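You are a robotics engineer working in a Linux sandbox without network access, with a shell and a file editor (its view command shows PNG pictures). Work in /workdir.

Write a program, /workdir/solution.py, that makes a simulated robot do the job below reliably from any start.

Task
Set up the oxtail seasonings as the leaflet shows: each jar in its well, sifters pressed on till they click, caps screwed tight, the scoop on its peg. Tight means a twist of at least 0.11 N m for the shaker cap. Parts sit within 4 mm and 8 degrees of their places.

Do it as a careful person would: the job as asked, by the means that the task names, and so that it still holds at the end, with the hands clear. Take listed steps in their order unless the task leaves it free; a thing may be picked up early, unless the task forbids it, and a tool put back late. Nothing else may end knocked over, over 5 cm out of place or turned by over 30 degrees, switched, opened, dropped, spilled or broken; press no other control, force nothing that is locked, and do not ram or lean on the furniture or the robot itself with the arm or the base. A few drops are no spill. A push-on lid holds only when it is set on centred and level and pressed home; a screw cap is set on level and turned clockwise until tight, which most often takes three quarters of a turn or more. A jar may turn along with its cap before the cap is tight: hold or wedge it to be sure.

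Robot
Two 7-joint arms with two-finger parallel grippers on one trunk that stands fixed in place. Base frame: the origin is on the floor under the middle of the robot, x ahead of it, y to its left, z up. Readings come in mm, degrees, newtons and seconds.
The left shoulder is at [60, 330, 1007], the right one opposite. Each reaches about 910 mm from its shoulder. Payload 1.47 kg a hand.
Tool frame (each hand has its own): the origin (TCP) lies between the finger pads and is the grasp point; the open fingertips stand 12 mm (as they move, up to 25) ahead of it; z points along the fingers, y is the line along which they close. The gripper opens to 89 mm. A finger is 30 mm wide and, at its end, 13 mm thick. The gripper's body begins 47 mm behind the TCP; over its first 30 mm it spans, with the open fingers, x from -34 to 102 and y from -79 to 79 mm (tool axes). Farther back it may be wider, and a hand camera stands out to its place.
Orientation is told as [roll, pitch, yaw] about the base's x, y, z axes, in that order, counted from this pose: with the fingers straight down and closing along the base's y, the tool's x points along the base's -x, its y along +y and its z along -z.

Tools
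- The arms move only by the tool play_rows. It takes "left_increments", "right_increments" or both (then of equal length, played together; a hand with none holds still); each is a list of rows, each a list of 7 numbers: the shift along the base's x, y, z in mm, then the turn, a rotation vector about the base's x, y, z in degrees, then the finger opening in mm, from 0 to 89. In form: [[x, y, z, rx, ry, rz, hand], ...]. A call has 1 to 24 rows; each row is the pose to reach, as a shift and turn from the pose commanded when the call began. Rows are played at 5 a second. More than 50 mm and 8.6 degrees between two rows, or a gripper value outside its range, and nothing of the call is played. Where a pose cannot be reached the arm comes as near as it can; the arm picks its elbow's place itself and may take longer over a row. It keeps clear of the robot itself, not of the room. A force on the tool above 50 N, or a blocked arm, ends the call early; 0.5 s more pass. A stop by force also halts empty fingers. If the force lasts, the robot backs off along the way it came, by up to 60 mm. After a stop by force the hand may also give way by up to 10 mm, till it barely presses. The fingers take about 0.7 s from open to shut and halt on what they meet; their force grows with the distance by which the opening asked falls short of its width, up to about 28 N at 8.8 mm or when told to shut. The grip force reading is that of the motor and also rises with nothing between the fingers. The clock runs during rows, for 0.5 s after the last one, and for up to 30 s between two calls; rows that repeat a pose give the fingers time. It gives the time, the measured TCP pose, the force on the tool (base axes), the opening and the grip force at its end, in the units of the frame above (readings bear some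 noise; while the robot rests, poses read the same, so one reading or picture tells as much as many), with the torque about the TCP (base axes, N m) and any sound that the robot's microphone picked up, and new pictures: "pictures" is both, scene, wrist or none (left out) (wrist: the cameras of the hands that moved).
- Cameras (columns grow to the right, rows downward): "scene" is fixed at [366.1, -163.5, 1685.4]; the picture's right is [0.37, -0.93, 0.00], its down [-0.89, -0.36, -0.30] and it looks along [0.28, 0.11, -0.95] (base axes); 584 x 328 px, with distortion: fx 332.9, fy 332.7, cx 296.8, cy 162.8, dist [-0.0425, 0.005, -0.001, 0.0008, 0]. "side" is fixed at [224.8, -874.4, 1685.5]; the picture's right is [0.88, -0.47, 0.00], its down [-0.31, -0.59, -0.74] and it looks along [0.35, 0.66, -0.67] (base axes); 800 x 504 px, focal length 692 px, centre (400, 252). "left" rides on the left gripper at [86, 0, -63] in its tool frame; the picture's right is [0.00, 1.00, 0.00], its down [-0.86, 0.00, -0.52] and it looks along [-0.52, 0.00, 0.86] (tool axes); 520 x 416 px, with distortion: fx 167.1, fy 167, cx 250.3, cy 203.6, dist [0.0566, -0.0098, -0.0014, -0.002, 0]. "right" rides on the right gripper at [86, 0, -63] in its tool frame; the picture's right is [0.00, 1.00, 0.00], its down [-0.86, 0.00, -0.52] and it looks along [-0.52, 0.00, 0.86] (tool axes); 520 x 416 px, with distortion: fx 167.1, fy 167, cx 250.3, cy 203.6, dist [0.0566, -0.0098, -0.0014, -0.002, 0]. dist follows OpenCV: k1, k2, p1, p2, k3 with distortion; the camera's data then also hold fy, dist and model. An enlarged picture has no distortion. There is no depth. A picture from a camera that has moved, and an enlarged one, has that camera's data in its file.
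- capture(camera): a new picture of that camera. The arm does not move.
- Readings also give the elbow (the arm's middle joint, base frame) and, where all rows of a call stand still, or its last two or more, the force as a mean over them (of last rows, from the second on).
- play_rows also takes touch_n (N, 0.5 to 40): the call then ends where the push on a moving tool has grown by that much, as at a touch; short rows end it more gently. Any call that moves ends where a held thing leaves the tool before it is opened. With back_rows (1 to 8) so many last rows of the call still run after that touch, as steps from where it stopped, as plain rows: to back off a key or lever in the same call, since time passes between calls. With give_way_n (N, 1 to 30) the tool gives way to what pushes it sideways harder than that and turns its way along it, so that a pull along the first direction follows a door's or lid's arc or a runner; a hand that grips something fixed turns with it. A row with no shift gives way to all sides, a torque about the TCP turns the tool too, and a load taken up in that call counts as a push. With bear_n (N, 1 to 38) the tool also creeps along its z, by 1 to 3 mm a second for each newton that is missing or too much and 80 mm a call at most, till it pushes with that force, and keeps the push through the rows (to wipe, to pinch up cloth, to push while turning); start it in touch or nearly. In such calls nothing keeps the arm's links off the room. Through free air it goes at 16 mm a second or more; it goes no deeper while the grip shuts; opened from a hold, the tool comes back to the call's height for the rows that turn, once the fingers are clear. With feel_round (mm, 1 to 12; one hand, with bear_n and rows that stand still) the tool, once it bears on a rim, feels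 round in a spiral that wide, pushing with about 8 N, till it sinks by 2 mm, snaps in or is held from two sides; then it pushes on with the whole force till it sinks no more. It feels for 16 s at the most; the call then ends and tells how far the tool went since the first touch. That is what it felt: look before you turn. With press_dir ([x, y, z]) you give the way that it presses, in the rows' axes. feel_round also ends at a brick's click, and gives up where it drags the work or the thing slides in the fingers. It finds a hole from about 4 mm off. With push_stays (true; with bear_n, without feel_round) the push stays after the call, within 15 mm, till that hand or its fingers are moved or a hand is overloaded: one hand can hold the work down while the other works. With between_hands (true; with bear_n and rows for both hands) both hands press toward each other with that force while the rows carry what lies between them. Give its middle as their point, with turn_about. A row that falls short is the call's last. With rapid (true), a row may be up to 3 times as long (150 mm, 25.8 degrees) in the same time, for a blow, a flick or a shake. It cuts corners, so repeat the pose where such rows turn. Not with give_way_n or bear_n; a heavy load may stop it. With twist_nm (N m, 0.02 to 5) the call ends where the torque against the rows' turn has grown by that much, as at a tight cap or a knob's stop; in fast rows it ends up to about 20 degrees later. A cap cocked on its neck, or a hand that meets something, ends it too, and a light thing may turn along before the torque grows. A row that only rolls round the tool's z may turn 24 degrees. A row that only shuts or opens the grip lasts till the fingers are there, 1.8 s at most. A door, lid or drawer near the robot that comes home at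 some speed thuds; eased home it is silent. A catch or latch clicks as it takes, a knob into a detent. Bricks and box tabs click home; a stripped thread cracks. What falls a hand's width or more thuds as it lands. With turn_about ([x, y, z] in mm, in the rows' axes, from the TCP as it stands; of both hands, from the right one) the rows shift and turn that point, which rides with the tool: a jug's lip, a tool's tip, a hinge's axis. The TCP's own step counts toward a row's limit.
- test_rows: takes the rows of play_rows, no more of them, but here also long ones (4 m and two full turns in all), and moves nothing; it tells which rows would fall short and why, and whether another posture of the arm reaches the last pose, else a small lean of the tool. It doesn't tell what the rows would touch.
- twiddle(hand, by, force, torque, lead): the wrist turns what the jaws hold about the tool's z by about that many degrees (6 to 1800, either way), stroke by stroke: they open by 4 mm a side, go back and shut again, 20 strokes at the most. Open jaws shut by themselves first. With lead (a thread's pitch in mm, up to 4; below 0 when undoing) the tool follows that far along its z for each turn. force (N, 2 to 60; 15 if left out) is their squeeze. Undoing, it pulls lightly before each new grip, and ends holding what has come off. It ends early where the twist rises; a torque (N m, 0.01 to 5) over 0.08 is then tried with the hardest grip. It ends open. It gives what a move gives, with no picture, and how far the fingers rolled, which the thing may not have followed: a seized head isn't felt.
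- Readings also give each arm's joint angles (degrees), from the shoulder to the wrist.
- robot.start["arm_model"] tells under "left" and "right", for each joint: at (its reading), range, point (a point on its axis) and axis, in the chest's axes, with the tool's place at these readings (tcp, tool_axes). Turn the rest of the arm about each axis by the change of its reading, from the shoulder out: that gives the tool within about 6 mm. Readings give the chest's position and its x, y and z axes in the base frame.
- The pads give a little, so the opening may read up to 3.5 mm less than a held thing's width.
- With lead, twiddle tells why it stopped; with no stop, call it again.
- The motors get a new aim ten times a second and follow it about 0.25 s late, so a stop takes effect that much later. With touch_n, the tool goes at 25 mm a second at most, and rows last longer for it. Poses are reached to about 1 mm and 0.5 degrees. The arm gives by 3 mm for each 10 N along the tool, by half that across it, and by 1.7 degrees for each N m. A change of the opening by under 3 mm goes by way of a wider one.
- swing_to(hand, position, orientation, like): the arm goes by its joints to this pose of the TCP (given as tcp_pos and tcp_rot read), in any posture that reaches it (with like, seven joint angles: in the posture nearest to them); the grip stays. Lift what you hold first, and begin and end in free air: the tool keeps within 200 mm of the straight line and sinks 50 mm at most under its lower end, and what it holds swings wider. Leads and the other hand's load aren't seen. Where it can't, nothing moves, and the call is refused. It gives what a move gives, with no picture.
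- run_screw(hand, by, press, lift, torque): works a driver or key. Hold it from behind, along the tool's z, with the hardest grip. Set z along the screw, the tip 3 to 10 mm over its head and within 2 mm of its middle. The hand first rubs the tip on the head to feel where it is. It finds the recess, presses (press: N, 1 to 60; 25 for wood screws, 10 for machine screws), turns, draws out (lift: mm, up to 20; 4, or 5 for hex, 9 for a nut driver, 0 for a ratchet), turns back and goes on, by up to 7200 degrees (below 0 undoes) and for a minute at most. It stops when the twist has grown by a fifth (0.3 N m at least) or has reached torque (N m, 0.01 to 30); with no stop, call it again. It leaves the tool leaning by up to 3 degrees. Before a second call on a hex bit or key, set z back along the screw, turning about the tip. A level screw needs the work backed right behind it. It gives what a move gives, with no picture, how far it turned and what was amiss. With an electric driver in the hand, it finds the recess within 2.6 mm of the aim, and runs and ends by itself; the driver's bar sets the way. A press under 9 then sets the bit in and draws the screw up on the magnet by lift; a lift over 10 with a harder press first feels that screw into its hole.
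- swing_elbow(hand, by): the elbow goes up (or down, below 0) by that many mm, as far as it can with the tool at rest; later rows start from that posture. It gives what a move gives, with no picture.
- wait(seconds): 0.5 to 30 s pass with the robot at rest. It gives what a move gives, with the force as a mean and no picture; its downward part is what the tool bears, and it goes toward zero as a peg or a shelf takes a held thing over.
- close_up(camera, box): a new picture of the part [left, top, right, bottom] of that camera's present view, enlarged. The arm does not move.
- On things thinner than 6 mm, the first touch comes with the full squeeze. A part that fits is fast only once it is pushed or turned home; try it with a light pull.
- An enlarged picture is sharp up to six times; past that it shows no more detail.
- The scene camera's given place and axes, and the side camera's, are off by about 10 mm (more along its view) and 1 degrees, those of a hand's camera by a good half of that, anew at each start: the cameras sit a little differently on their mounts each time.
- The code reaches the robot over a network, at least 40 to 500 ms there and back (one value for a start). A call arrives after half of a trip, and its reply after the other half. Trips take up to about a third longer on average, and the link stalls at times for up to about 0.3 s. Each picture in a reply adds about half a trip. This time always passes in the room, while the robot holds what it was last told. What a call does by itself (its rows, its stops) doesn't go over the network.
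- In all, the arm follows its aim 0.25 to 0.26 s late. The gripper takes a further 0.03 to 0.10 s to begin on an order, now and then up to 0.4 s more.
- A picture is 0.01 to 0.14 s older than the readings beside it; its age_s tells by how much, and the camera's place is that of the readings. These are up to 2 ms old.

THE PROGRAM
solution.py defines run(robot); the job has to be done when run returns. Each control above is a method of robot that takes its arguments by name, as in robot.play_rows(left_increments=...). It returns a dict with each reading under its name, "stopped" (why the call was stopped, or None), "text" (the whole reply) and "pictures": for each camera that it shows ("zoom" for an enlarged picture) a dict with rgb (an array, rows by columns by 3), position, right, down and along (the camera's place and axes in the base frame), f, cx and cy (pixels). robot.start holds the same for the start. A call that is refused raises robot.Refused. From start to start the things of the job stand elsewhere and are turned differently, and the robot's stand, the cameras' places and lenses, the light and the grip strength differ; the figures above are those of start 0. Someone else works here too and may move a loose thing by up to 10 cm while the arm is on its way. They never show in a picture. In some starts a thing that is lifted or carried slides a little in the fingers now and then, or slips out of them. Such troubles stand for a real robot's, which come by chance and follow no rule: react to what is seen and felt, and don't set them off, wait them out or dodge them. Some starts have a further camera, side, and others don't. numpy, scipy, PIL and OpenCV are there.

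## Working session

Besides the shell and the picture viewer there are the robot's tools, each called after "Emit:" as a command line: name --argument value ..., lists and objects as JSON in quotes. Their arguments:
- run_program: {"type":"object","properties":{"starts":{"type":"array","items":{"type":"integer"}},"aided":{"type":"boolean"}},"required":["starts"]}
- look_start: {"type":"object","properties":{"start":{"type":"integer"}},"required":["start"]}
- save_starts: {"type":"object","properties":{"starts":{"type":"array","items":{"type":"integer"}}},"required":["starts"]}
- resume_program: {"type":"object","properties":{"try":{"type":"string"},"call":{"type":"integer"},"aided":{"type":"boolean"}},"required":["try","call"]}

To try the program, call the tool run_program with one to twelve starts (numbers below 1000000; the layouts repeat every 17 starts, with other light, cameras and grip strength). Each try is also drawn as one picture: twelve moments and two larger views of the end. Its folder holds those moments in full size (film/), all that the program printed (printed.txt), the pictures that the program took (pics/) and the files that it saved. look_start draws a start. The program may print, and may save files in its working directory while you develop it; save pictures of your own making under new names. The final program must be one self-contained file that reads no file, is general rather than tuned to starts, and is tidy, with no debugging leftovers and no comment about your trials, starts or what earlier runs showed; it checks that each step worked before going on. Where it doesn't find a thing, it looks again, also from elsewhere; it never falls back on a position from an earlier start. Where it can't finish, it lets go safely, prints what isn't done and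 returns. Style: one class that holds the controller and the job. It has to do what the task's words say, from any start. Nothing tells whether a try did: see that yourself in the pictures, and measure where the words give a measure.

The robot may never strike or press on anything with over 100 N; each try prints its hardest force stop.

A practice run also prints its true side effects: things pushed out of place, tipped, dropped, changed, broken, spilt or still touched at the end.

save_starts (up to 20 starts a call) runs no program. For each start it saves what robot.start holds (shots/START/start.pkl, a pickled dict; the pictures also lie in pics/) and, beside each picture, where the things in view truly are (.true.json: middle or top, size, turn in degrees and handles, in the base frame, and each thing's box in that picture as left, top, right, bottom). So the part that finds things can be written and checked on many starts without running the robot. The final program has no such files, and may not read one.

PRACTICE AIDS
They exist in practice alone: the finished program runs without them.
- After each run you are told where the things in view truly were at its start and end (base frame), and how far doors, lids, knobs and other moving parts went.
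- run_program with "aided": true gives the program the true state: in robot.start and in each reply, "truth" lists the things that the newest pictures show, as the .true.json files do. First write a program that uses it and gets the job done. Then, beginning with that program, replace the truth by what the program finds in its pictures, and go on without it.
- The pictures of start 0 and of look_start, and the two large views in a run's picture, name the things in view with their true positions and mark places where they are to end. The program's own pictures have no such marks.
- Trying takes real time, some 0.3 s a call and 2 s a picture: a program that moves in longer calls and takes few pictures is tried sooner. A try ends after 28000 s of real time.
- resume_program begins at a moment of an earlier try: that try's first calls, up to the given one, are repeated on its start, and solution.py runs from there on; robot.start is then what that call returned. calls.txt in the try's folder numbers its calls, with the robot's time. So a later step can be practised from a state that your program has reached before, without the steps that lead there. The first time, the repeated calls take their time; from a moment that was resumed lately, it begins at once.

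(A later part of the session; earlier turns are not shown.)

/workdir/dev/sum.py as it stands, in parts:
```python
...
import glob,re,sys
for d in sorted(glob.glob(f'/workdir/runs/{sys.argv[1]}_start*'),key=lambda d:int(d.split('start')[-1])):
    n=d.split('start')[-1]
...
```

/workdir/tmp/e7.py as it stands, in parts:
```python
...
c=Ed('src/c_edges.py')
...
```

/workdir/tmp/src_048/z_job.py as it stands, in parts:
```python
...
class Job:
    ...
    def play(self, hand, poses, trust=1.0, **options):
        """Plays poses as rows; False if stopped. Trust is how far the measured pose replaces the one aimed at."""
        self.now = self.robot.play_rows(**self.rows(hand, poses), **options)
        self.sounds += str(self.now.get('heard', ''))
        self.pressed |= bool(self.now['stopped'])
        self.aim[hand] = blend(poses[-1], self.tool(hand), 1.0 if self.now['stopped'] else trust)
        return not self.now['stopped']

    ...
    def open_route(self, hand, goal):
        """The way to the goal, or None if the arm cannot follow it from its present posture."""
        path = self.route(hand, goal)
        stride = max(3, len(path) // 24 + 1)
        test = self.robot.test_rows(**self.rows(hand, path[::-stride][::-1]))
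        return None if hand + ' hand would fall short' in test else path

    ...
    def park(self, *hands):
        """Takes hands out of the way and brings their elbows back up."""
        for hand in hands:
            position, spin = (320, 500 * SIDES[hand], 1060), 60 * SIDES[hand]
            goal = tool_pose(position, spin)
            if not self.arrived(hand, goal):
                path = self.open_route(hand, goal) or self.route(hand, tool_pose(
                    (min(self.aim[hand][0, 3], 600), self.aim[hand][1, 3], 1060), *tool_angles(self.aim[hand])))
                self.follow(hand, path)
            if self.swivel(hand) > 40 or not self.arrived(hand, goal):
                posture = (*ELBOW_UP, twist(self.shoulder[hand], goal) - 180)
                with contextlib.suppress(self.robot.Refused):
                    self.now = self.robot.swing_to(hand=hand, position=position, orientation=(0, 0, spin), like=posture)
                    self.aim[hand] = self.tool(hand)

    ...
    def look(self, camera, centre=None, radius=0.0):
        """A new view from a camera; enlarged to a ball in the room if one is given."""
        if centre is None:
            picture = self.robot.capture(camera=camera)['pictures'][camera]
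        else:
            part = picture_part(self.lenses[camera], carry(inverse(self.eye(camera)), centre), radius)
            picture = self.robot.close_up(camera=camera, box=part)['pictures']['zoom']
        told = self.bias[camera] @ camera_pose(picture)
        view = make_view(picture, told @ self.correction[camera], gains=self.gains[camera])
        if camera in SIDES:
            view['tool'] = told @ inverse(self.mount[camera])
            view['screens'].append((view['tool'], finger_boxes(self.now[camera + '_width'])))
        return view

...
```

Emit:
run_program --starts '[187,196,197,198,199,200,201,202,203,204,205,206]'

```text
start 187: the program ran to its end; ended at 634 s after 298 calls; force stops 0; side effects: none; picture: runs/048_start187/film.png
truly, at the start (base frame, mm): square curry jar middle [563.0, -100.0, 790.0], turned 85.0 degrees; square allspice jar middle [813.0, 41.0, 790.0], turned 12.0 degrees; measuring scoop middle [736.0, 124.0, 749.0], turned 165.0 degrees; sifter middle [831.0, -115.0, 744.0], turned -103.0 degrees; shaker cap middle [689.0, -263.0, 751.0], turned -156.0 degrees; sifter middle [654.0, -339.0, 744.0], turned 106.0 degrees; shaker cap middle [571.0, -186.0, 751.0], turned 116.0 degrees
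truly, at the end (base frame, mm): square curry jar middle [721.0, 4.0, 798.0], turned 178.0 degrees; square allspice jar middle [721.0, -84.0, 798.0], turned -2.0 degrees; measuring scoop middle [653.0, -40.0, 757.0], turned -90.0 degrees; sifter middle [721.0, -84.0, 847.0], turned -134.0 degrees; shaker cap middle [721.0, 4.0, 843.0], turned 112.0 degrees; sifter middle [721.0, 4.0, 847.0], turned -151.0 degrees; shaker cap middle [721.0, -84.0, 843.0], turned 39.0 degrees; large curried oxtail piece middle [587.0, -524.0, 761.0], turned 131.0 degrees; small curried oxtail piece middle [583.0, -598.0, 761.0], turned -70.0 degrees; pepper sauce pot middle [595.0, 590.0, 756.0], turned -90.0 degrees; large curried oxtail piece middle [587.0, -675.0, 761.0], turned 64.0 degrees; butcher tray middle [620.0, -600.0, 747.0], turned -90.0 degrees
All steps are done.

start 196: the program ran to its end; ended at 597 s after 293 calls; force stops 0; side effects: none; picture: runs/048_start196/film.png
truly, at the start (base frame, mm): square curry jar middle [731.0, 109.0, 790.0], turned 32.0 degrees; square allspice jar middle [598.0, 113.0, 790.0], turned 1.0 degrees; measuring scoop middle [730.0, 235.0, 749.0], turned -158.0 degrees; sifter middle [721.0, -299.0, 744.0], turned -33.0 degrees; shaker cap middle [590.0, -122.0, 751.0], turned 31.0 degrees; sifter middle [570.0, -285.0, 744.0], turned -152.0 degrees; shaker cap middle [731.0, -220.0, 751.0], turned -86.0 degrees; large curried oxtail piece middle [587.0, -524.0, 761.0], turned 131.0 degrees; large curried oxtail piece middle [654.0, -525.0, 761.0], turned -70.0 degrees; small curried oxtail piece middle [583.0, -598.0, 761.0], turned -70.0 degrees; large curried oxtail piece middle [654.0, -600.0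, 761.0], turned -3.0 degrees; butcher tray middle [620.0, -600.0, 747.0], turned -90.0 degrees
truly, at the end (base frame, mm): square curry jar middle [721.0, 4.0, 798.0], turned 88.0 degrees; square allspice jar middle [720.0, -84.0, 798.0], turned 89.0 degrees; measuring scoop middle [654.0, -40.0, 757.0], turned -90.0 degrees; sifter middle [721.0, 4.0, 847.0], turned 55.0 degrees; shaker cap middle [721.0, 4.0, 843.0], turned -136.0 degrees; sifter middle [720.0, -84.0, 847.0], turned -48.0 degrees; shaker cap middle [720.0, -84.0, 843.0], turned -162.0 degrees; large curried oxtail piece middle [587.0, -524.0, 761.0], turned 131.0 degrees; small curried oxtail piece middle [583.0, -598.0, 761.0], turned -70.0 degrees; pepper sauce pot middle [595.0, 590.0, 756.0], turned -90.0 degrees; large curried oxtail piece middle [587.0, -675.0, 761.0], turned 64.0 degrees; butcher tray middle [620.0, -600.0, 747.0], turned -90.0 degrees; large curried oxtail piece middle [654.0, -525.0, 761.0], turned -70.0 degrees
All steps are done.

start 197: the program ran to its end; ended at 724 s after 338 calls; force stops 0; side effects: none; picture: runs/048_start197/film.png
truly, at the start (base frame, mm): square curry jar middle [764.0, 206.0, 790.0], turned 66.0 degrees; square allspice jar middle [828.0, 284.0, 790.0], turned 168.0 degrees; measuring scoop middle [676.0, 277.0, 749.0], turned 98.0 degrees; sifter middle [562.0, 139.0, 744.0], turned 30.0 degrees; shaker cap middle [624.0, -184.0, 751.0], turned -175.0 degrees; sifter middle [672.0, -286.0, 744.0], turned 25.0 degrees; shaker cap middle [555.0, -49.0, 751.0], turned -159.0 degrees; large curried oxtail piece middle [586.0, -424.0, 761.0], turned 131.0 degrees; pepper sauce pot middle [595.0, 690.0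, 756.0], turned -90.0 degrees; large curried oxtail piece middle [654.0, -425.0, 761.0], turned -70.0 degrees
truly, at the end (base frame, mm): square curry jar middle [721.0, 104.0, 798.0], turned 89.0 degrees; square allspice jar middle [721.0, 17.0, 798.0], turned -1.0 degrees; measuring scoop middle [653.0, 60.0, 757.0], turned -90.0 degrees; sifter middle [721.0, 104.0, 847.0], turned 149.0 degrees; shaker cap middle [721.0, 104.0, 843.0], turned 50.0 degrees; sifter middle [721.0, 17.0, 847.0], turned 119.0 degrees; shaker cap middle [721.0, 17.0, 843.0], turned 125.0 degrees; small curried oxtail piece middle [583.0, -498.0, 761.0], turned -70.0 degrees; large curried oxtail piece middle [586.0, -424.0, 761.0], turned 131.0 degrees; large curried oxtail piece middle [587.0, -575.0, 761.0], turned 64.0 degrees; butcher tray middle [620.0, -500.0, 747.0], turned -90.0 degrees; large curried oxtail piece middle [654.0, -500.0, 761.0], turned -3.0 degrees
All steps are done.

start 198: the program ran to its end; ended at 690 s after 305 calls; force stops 0; side effects: none; picture: runs/048_start198/film.png
truly, at the start (base frame, mm): square curry jar middle [726.0, 312.0, 790.0], turned 46.0 degrees; square allspice jar middle [555.0, 43.0, 790.0], turned -177.0 degrees; measuring scoop middle [596.0, -67.0, 749.0], turned -22.0 degrees; sifter middle [818.0, -169.0, 744.0], turned 58.0 degrees; shaker cap middle [744.0, -114.0, 751.0], turned -66.0 degrees; sifter middle [654.0, -227.0, 744.0], turned 57.0 degrees; shaker cap middle [630.0, 220.0, 751.0], turned -77.0 degrees; large curried oxtail piece middle [586.0, -424.0, 761.0], turned 131.0 degrees; pepper sauce pot middle [595.0, 690.0, 756.0], turned -90.0 degrees; large curried oxtail piece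 middle [654.0, -425.0, 761.0], turned -70.0 degrees; small curried oxtail piece middle [583.0, -498.0, 761.0], turned -70.0 degrees
truly, at the end (base frame, mm): square curry jar middle [721.0, 104.0, 798.0], turned 89.0 degrees; square allspice jar middle [721.0, 16.0, 798.0], turned -92.0 degrees; measuring scoop middle [653.0, 60.0, 757.0], turned -89.0 degrees; sifter middle [721.0, 104.0, 847.0], turned 103.0 degrees; shaker cap middle [721.0, 104.0, 843.0], turned 143.0 degrees; sifter middle [721.0, 16.0, 847.0], turned 121.0 degrees; shaker cap middle [721.0, 16.0, 843.0], turned 176.0 degrees; small curried oxtail piece middle [583.0, -498.0, 761.0], turned -70.0 degrees; large curried oxtail piece middle [586.0, -424.0, 761.0], turned 131.0 degrees; large curried oxtail piece middle [587.0, -575.0, 761.0], turned 64.0 degrees; butcher tray middle [620.0, -500.0, 747.0], turned -90.0 degrees; large curried oxtail piece middle [654.0, -500.0, 761.0], turned -3.0 degrees
All steps are done.

start 199: the program ran to its end; ended at 757 s after 312 calls; force stops 0; side effects: none; picture: runs/048_start199/film.png
truly, at the start (base frame, mm): square curry jar middle [625.0, 83.0, 790.0], turned 75.0 degrees; square allspice jar middle [542.0, 18.0, 790.0], turned -15.0 degrees; measuring scoop middle [665.0, 186.0, 749.0], turned 22.0 degrees; sifter middle [606.0, -303.0, 744.0], turned -80.0 degrees; shaker cap middle [607.0, -150.0, 751.0], turned -139.0 degrees; sifter middle [661.0, -383.0, 744.0], turned -148.0 degrees; shaker cap middle [620.0, -226.0, 751.0], turned 6.0 degrees
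truly, at the end (base frame, mm): square curry jar middle [721.0, 4.0, 798.0], turned 178.0 degrees; square allspice jar middle [721.0, -84.0, 798.0], turned 89.0 degrees; measuring scoop middle [653.0, -40.0, 757.0], turned -89.0 degrees; sifter middle [721.0, -84.0, 847.0], turned 28.0 degrees; shaker cap middle [721.0, 4.0, 843.0], turned -35.0 degrees; sifter middle [721.0, 4.0, 847.0], turned -46.0 degrees; shaker cap middle [721.0, -84.0, 843.0], turned -54.0 degrees; large curried oxtail piece middle [587.0, -524.0, 761.0], turned 131.0 degrees; small curried oxtail piece middle [583.0, -598.0, 761.0], turned -70.0 degrees; pepper sauce pot middle [595.0, 590.0, 756.0], turned -90.0 degrees; large curried oxtail piece middle [587.0, -675.0, 761.0], turned 64.0 degrees; butcher tray middle [620.0, -600.0, 747.0], turned -90.0 degrees; large curried oxtail piece middle [654.0, -525.0, 761.0], turned -70.0 degrees
All steps are done.

start 200: the program ran to its end; ended at 717 s after 313 calls; force stops 0; side effects: none; picture: runs/048_start200/film.png
truly, at the start (base frame, mm): square curry jar middle [561.0, 114.0, 790.0], turned -103.0 degrees; square allspice jar middle [735.0, 298.0, 790.0], turned 27.0 degrees; measuring scoop middle [758.0, 170.0, 749.0], turned 109.0 degrees; sifter middle [604.0, -116.0, 744.0], turned -23.0 degrees; shaker cap middle [621.0, -234.0, 751.0], turned -84.0 degrees; sifter middle [762.0, -133.0, 744.0], turned 137.0 degrees; shaker cap middle [687.0, -188.0, 751.0], turned -86.0 degrees; pepper sauce pot middle [595.0, 690.0, 756.0], turned -90.0 degrees; large curried oxtail piece middle [586.0, -424.0, 761.0], turned 131.0 degrees; large curried oxtail piece middle [654.0, -425.0, 761.0], turned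 -70.0 degrees; small curried oxtail piece middle [583.0, -498.0, 761.0], turned -70.0 degrees
truly, at the end (base frame, mm): square curry jar middle [721.0, 104.0, 798.0], turned -1.0 degrees; square allspice jar middle [721.0, 16.0, 798.0], turned 88.0 degrees; measuring scoop middle [653.0, 60.0, 757.0], turned -89.0 degrees; sifter middle [721.0, 104.0, 847.0], turned 79.0 degrees; shaker cap middle [721.0, 104.0, 843.0], turned 140.0 degrees; sifter middle [721.0, 16.0, 847.0], turned 179.0 degrees; shaker cap middle [721.0, 16.0, 843.0], turned -178.0 degrees; small curried oxtail piece middle [583.0, -498.0, 761.0], turned -70.0 degrees; large curried oxtail piece middle [586.0, -424.0, 761.0], turned 131.0 degrees; large curried oxtail piece middle [587.0, -575.0, 761.0], turned 64.0 degrees; butcher tray middle [620.0, -500.0, 747.0], turned -90.0 degrees
All steps are done.

start 201: the program ran to its end; ended at 619 s after 310 calls; force stops 0; side effects: none; picture: runs/048_start201/film.png
truly, at the start (base frame, mm): square curry jar middle [555.0, 190.0, 790.0], turned -158.0 degrees; square allspice jar middle [816.0, 335.0, 790.0], turned -133.0 degrees; measuring scoop middle [712.0, 238.0, 749.0], turned -171.0 degrees; sifter middle [569.0, 60.0, 744.0], turned 45.0 degrees; shaker cap middle [771.0, -247.0, 751.0], turned 107.0 degrees; sifter middle [829.0, -2.0, 744.0], turned -7.0 degrees; shaker cap middle [642.0, -114.0, 751.0], turned 32.0 degrees
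truly, at the end (base frame, mm): square curry jar middle [721.0, 104.0, 798.0], turned -91.0 degrees; square allspice jar middle [721.0, 16.0, 798.0], turned 178.0 degrees; measuring scoop middle [653.0, 60.0, 757.0], turned -90.0 degrees; sifter middle [721.0, 104.0, 847.0], turned 177.0 degrees; shaker cap middle [721.0, 104.0, 843.0], turned 15.0 degrees; sifter middle [721.0, 16.0, 847.0], turned -81.0 degrees; shaker cap middle [721.0, 16.0, 843.0], turned -106.0 degrees; small curried oxtail piece middle [583.0, -498.0, 761.0], turned -70.0 degrees; large curried oxtail piece middle [586.0, -424.0, 761.0], turned 131.0 degrees; large curried oxtail piece middle [587.0, -575.0, 761.0], turned 64.0 degrees; butcher tray middle [620.0, -500.0, 747.0], turned -90.0 degrees; large curried oxtail piece middle [654.0, -500.0, 761.0], turned -3.0 degrees; pepper sauce pot middle [595.0, 690.0, 756.0], turned -90.0 degrees
All steps are done.

start 202: the program ran to its end; ended at 641 s after 307 calls; force stops 0; side effects: none; picture: runs/048_start202/film.png
truly, at the start (base frame, mm): square curry jar middle [573.0, 59.0, 790.0], turned 162.0 degrees; square allspice jar middle [632.0, 255.0, 790.0], turned 66.0 degrees; measuring scoop middle [790.0, 231.0, 749.0], turned 32.0 degrees; sifter middle [706.0, -94.0, 744.0], turned 178.0 degrees; shaker cap middle [565.0, -114.0, 751.0], turned 23.0 degrees; sifter middle [757.0, -187.0, 744.0], turned 22.0 degrees; shaker cap middle [679.0, -246.0, 751.0], turned 169.0 degrees; pepper sauce pot middle [595.0, 690.0, 756.0], turned -90.0 degrees; large curried oxtail piece middle [586.0, -424.0, 761.0], turned 131.0 degrees
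truly, at the end (base frame, mm): square curry jar middle [721.0, 104.0, 798.0], turned -91.0 degrees; square allspice jar middle [720.0, 16.0, 798.0], turned 179.0 degrees; measuring scoop middle [653.0, 60.0, 757.0], turned -90.0 degrees; sifter middle [720.0, 16.0, 847.0], turned -122.0 degrees; shaker cap middle [721.0, 104.0, 843.0], turned -80.0 degrees; sifter middle [721.0, 104.0, 847.0], turned 110.0 degrees; shaker cap middle [720.0, 16.0, 843.0], turned 79.0 degrees; small curried oxtail piece middle [583.0, -498.0, 761.0], turned -70.0 degrees; large curried oxtail piece middle [587.0, -575.0, 761.0], turned 64.0 degrees; large curried oxtail piece middle [586.0, -424.0, 761.0], turned 131.0 degrees; butcher tray middle [620.0, -500.0, 747.0], turned -90.0 degrees; large curried oxtail piece middle [654.0, -500.0, 761.0], turned -3.0 degrees
All steps are done.

start 203: the program ran to its end; ended at 562 s after 283 calls; force stops 0; side effects: none; picture: runs/048_start203/film.png
truly, at the start (base frame, mm): square curry jar middle [707.0, 247.0, 790.0], turned 66.0 degrees; square allspice jar middle [779.0, 141.0, 790.0], turned -66.0 degrees; measuring scoop middle [600.0, 112.0, 749.0], turned -130.0 degrees; sifter middle [790.0, -194.0, 744.0], turned -144.0 degrees; shaker cap middle [683.0, -270.0, 751.0], turned -173.0 degrees; sifter middle [559.0, -223.0, 744.0], turned -125.0 degrees; shaker cap middle [571.0, -135.0, 751.0], turned -114.0 degrees; pepper sauce pot middle [595.0, 590.0, 756.0], turned -90.0 degrees
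truly, at the end (base frame, mm): square curry jar middle [721.0, 5.0, 798.0], turned 179.0 degrees; square allspice jar middle [721.0, -84.0, 798.0], turned -1.0 degrees; measuring scoop middle [653.0, -40.0, 757.0], turned -89.0 degrees; sifter middle [721.0, -84.0, 847.0], turned -115.0 degrees; shaker cap middle [721.0, 5.0, 843.0], turned 96.0 degrees; sifter middle [721.0, 5.0, 847.0], turned -47.0 degrees; shaker cap middle [721.0, -84.0, 843.0], turned 151.0 degrees; large curried oxtail piece middle [587.0, -524.0, 761.0], turned 131.0 degrees; small curried oxtail piece middle [583.0, -598.0, 761.0], turned -70.0 degrees; pepper sauce pot middle [595.0, 590.0, 756.0], turned -90.0 degrees; large curried oxtail piece middle [587.0, -675.0, 761.0], turned 64.0 degrees; butcher tray middle [620.0, -600.0, 747.0], turned -90.0 degrees; large curried oxtail piece middle [654.0, -525.0, 761.0], turned -70.0 degrees
All steps are done.

start 204: the program ran to its end; ended at 600 s after 296 calls; force stops 0; side effects: none; picture: runs/048_start204/film.png
truly, at the start (base frame, mm): square curry jar middle [563.0, -100.0, 790.0], turned 85.0 degrees; square allspice jar middle [813.0, 41.0, 790.0], turned 12.0 degrees; measuring scoop middle [736.0, 124.0, 749.0], turned 165.0 degrees; sifter middle [831.0, -115.0, 744.0], turned -103.0 degrees; shaker cap middle [689.0, -263.0, 751.0], turned -156.0 degrees; sifter middle [654.0, -339.0, 744.0], turned 106.0 degrees; shaker cap middle [571.0, -186.0, 751.0], turned 116.0 degrees; pepper sauce pot middle [595.0, 590.0, 756.0], turned -90.0 degrees
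truly, at the end (base frame, mm): square curry jar middle [721.0, 4.0, 798.0], turned 180.0 degrees; square allspice jar middle [720.0, -83.0, 798.0], turned -1.0 degrees; measuring scoop middle [653.0, -40.0, 757.0], turned -89.0 degrees; sifter middle [720.0, -83.0, 847.0], turned -134.0 degrees; shaker cap middle [721.0, 4.0, 843.0], turned 114.0 degrees; sifter middle [721.0, 4.0, 847.0], turned -134.0 degrees; shaker cap middle [720.0, -83.0, 843.0], turned 55.0 degrees; large curried oxtail piece middle [587.0, -524.0, 761.0], turned 131.0 degrees; small curried oxtail piece middle [583.0, -598.0, 761.0], turned -70.0 degrees; pepper sauce pot middle [595.0, 590.0, 756.0], turned -90.0 degrees; large curried oxtail piece middle [587.0, -675.0, 761.0], turned 64.0 degrees; butcher tray middle [620.0, -600.0, 747.0], turned -90.0 degrees; large curried oxtail piece middle [654.0, -525.0, 761.0], turned -70.0 degrees
All steps are done.

start 205: the program ran to its end; ended at 850 s after 401 calls; force stops 0; side effects: none; picture: runs/048_start205/film.png
truly, at the start (base frame, mm): square curry jar middle [575.0, 53.0, 790.0], turned 82.0 degrees; square allspice jar middle [606.0, 275.0, 790.0], turned 136.0 degrees; measuring scoop middle [802.0, -16.0, 749.0], turned -65.0 degrees; sifter middle [565.0, 166.0, 744.0], turned -21.0 degrees; shaker cap middle [612.0, -79.0, 751.0], turned -174.0 degrees; sifter middle [553.0, -155.0, 744.0], turned -39.0 degrees; shaker cap middle [699.0, 227.0, 751.0], turned -120.0 degrees; large curried oxtail piece middle [586.0, -424.0, 761.0], turned 131.0 degrees; large curried oxtail piece middle [654.0, -425.0, 761.0], turned -70.0 degrees
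truly, at the end (base frame, mm): square curry jar middle [721.0, 104.0, 798.0], turned 179.0 degrees; square allspice jar middle [721.0, 17.0, 798.0], turned 179.0 degrees; measuring scoop middle [654.0, 59.0, 757.0], turned -90.0 degrees; sifter middle [721.0, 17.0, 847.0], turned 67.0 degrees; shaker cap middle [721.0, 104.0, 843.0], turned 138.0 degrees; sifter middle [721.0, 104.0, 847.0], turned 95.0 degrees; shaker cap middle [721.0, 17.0, 843.0], turned 73.0 degrees; small curried oxtail piece middle [583.0, -498.0, 761.0], turned -70.0 degrees; large curried oxtail piece middle [587.0, -575.0, 761.0], turned 64.0 degrees; large curried oxtail piece middle [586.0, -424.0, 761.0], turned 131.0 degrees; butcher tray middle [620.0, -500.0, 747.0], turned -90.0 degrees; large curried oxtail piece middle [654.0, -500.0, 761.0], turned -3.0 degrees
All steps are done.

start 206: the program ran to its end; ended at 573 s after 287 calls; force stops 0; side effects: none; picture: runs/048_start206/film.png
truly, at the start (base frame, mm): square curry jar middle [638.0, 242.0, 790.0], turned -121.0 degrees; square allspice jar middle [728.0, 268.0, 790.0], turned -13.0 degrees; measuring scoop middle [570.0, 51.0, 749.0], turned -86.0 degrees; sifter middle [859.0, -173.0, 744.0], turned -180.0 degrees; shaker cap middle [697.0, -313.0, 751.0], turned 64.0 degrees; sifter middle [605.0, -255.0, 744.0], turned -84.0 degrees; shaker cap middle [571.0, -115.0, 751.0], turned 92.0 degrees; pepper sauce pot middle [595.0, 690.0, 756.0], turned -90.0 degrees; large curried oxtail piece middle [586.0, -424.0, 761.0], turned 131.0 degrees; large curried oxtail piece middle [654.0, -425.0, 761.0], turned -70.0 degrees; small curried oxtail piece middle [583.0, -498.0,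 761.0], turned -70.0 degrees
truly, at the end (base frame, mm): square curry jar middle [721.0, 104.0, 798.0], turned -91.0 degrees; square allspice jar middle [721.0, 16.0, 798.0], turned 89.0 degrees; measuring scoop middle [653.0, 59.0, 757.0], turned -90.0 degrees; sifter middle [721.0, 16.0, 847.0], turned 179.0 degrees; shaker cap middle [721.0, 104.0, 843.0], turned -13.0 degrees; sifter middle [721.0, 104.0, 847.0], turned 35.0 degrees; shaker cap middle [721.0, 16.0, 843.0], turned 16.0 degrees; small curried oxtail piece middle [583.0, -498.0, 761.0], turned -70.0 degrees; large curried oxtail piece middle [586.0, -424.0, 761.0], turned 131.0 degrees; large curried oxtail piece middle [587.0, -575.0, 761.0], turned 64.0 degrees; butcher tray middle [620.0, -500.0, 747.0], turned -90.0 degrees; pepper sauce pot middle [595.0, 690.0, 756.0], turned -90.0 degrees
All steps are done.
```

```bash
cd /workdir; cp solution.py tmp/solution_048.py; for d in runs/048_start*; do echo $d scene pics: $(ls $d/pics | grep -c "scene.png") hand overviews: $(ls $d/pics | grep -c "left.png\|right.png") captures at: $(grep capture $d/calls.txt | awk '{printf "%s ", $2}'); done
```

```text
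runs/048_start187 scene pics: 4 hand overviews: 2 captures at: 10.6 12.5 89.3
runs/048_start196 scene pics: 4 hand overviews: 2 captures at: 7.6 9.4 87.8
runs/048_start197 scene pics: 5 hand overviews: 2 captures at: 11.9 13.6 89.6 169.3
runs/048_start198 scene pics: 5 hand overviews: 2 captures at: 19.8 21.9 103.0 305.2
runs/048_start199 scene pics: 5 hand overviews: 2 captures at: 13.7 15.7 105.6 285.8
runs/048_start200 scene pics: 4 hand overviews: 2 captures at: 19.7 21.6 99.1
runs/048_start201 scene pics: 4 hand overviews: 2 captures at: 7.2 8.9 81.3
runs/048_start202 scene pics: 5 hand overviews: 2 captures at: 19.3 21.0 95.0 299.6
runs/048_start203 scene pics: 4 hand overviews: 2 captures at: 18.5 20.2 92.2
runs/048_start204 scene pics: 4 hand overviews: 2 captures at: 18.7 20.2 96.6
runs/048_start205 scene pics: 7 hand overviews: 2 captures at: 11.8 13.6 87.1 119.8 173.8 729.2
runs/048_start206 scene pics: 4 hand overviews: 2 captures at: 18.4 19.7 90.4
```

View /workdir/runs/048_start205/film.png

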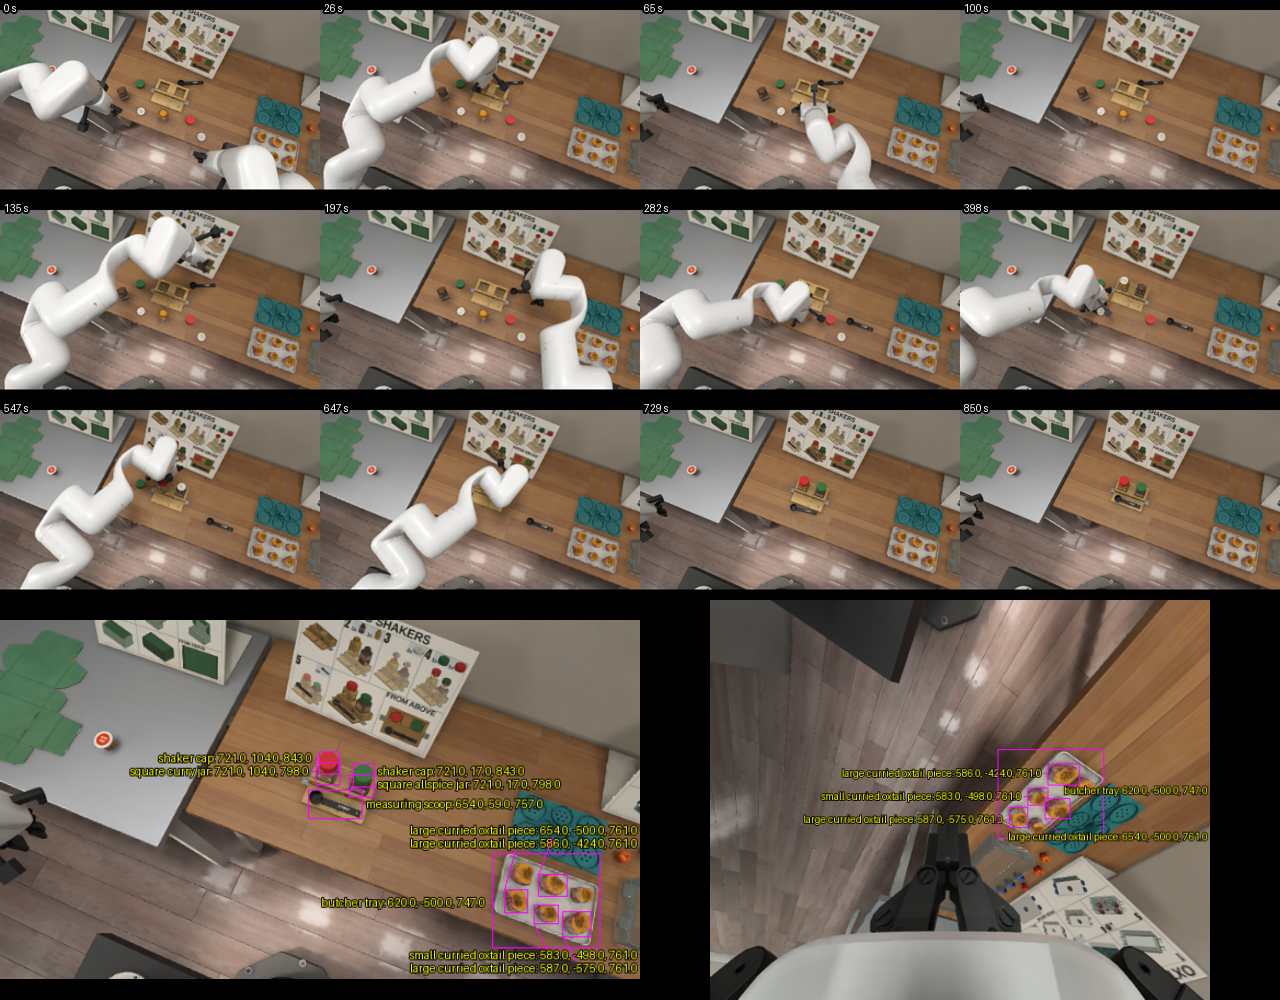

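```bash
cd /workdir && cat > dev/why.py <<'EOF'
"""why.py RUN: the calls before each later search, and the pictures round it"""
import sys,glob,cv2,numpy as np
rows=[]
for d in sorted(glob.glob(f'/workdir/runs/{sys.argv[1]}_start*')):
    C=[l.split() for l in open(d+'/calls.txt') if l[0].isdigit()]
    P=sorted(glob.glob(d+'/pics/*.png')); S=[i for i,p in enumerate(P) if p.endswith('scene.png')]
    caps=[i for i,c in enumerate(C) if c[3]=='capture'][3:]
    for k,i in enumerate(caps):
        print(d[-3:],C[i][1],' '.join({'play_rows':'p','test_rows':'t','close_up':'Z','swing_to':'s','capture':'C'}[c[3]] for c in C[i-14:i+16]))
        if 4+k>=len(S) or (len(sys.argv)>2 and d[-3:] not in sys.argv[2]): continue
        def crop(p):
            im=cv2.imread(p)
            if p.endswith('scene.png'): im=im[60:260,150:450]
            return cv2.resize(im,(330,220),interpolation=cv2.INTER_AREA)
        row=np.hstack([crop(P[S[3+k]]),crop(P[S[4+k]-1]),crop(P[S[4+k]])])
        cv2.putText(row,f'{d[-3:]} {C[i][1]}s',(4,16),0,0.55,(0,255,255),2); rows.append(row)
if rows: cv2.imwrite('/workdir/tmp/a.png',np.vstack(rows[:8]))
EOF
python3 dev/why.py 048
```

```text
197 169.3 p Z p Z p p p p p t p p t p C Z Z Z Z Z t p Z t p Z t p Z t
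198 305.2 p p p Z t p p Z p Z t p p p C Z Z Z Z t p p Z p Z p p p p p
199 285.8 p p s t p p p Z p Z t p p p C Z Z Z Z Z t p p p Z p Z p p p
202 299.6 p Z t p p t p p Z p Z t p p C Z Z Z t p p Z p Z p p p p p t
205 119.8 Z Z Z Z Z t p p Z p Z t p p C Z Z Z Z Z Z Z t p p Z p Z p p
205 173.8 Z p Z p p p p p t p p t p p C Z Z Z Z Z Z t p Z t p Z t p Z
205 729.2 Z p Z p p p p p t p p t p p C t p Z t p Z t p Z t p Z p Z p
```

View /workdir/tmp/a.png

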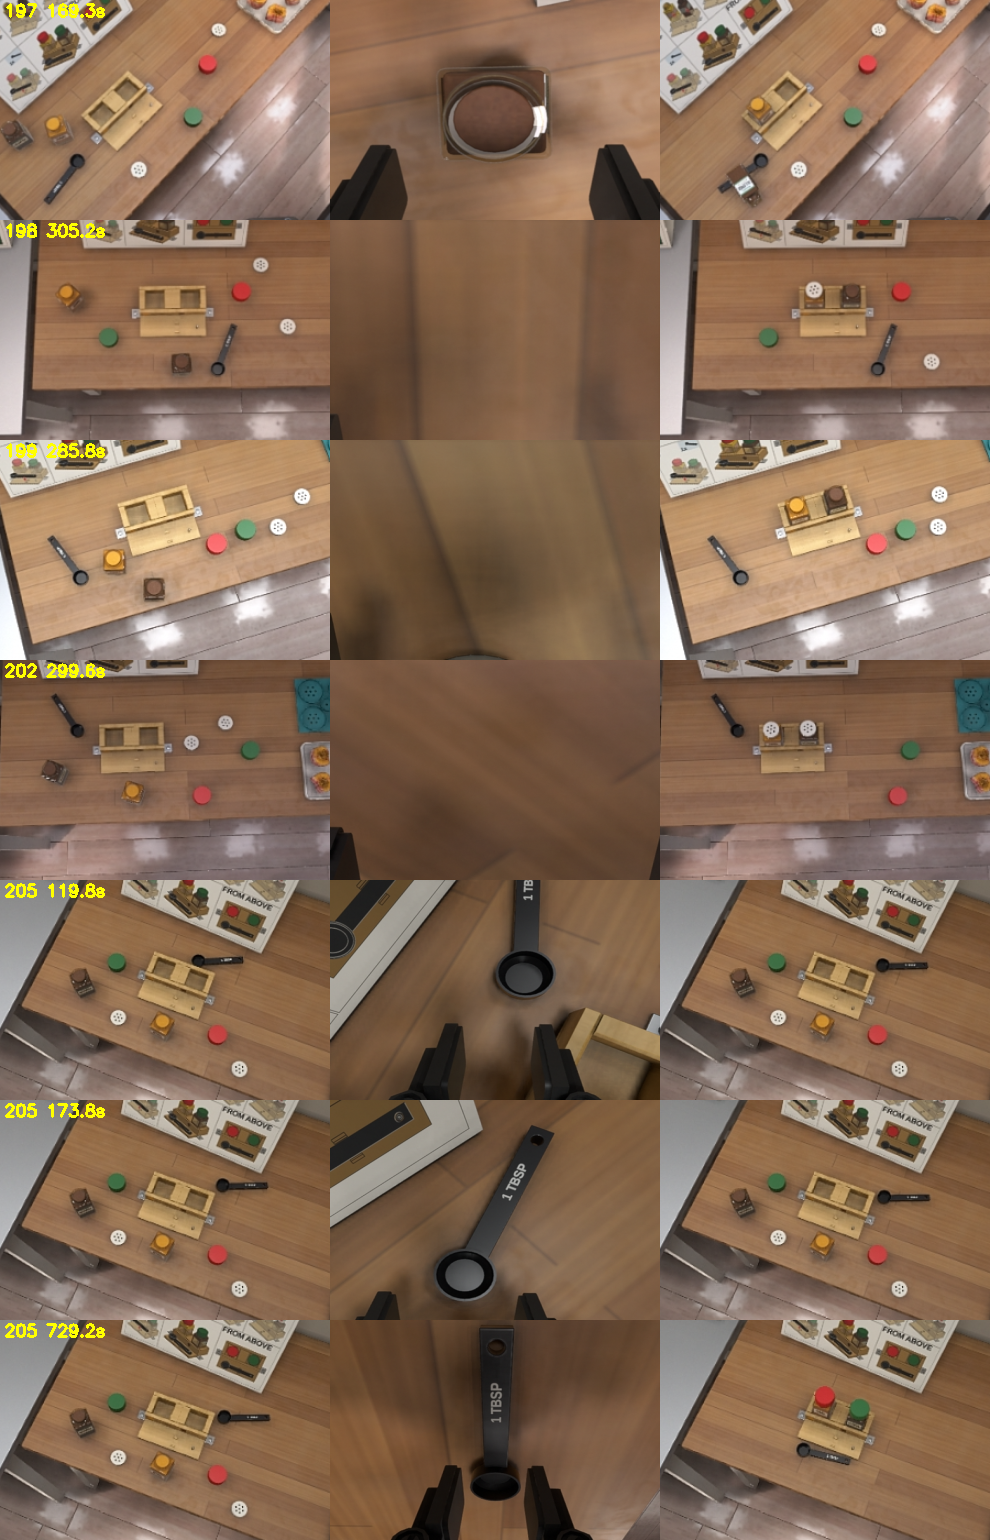

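```bash
cd /workdir; md5sum solution.py
```

```text
b4d0e6925edf785cf3a8f44eafc9673d  solution.py
```

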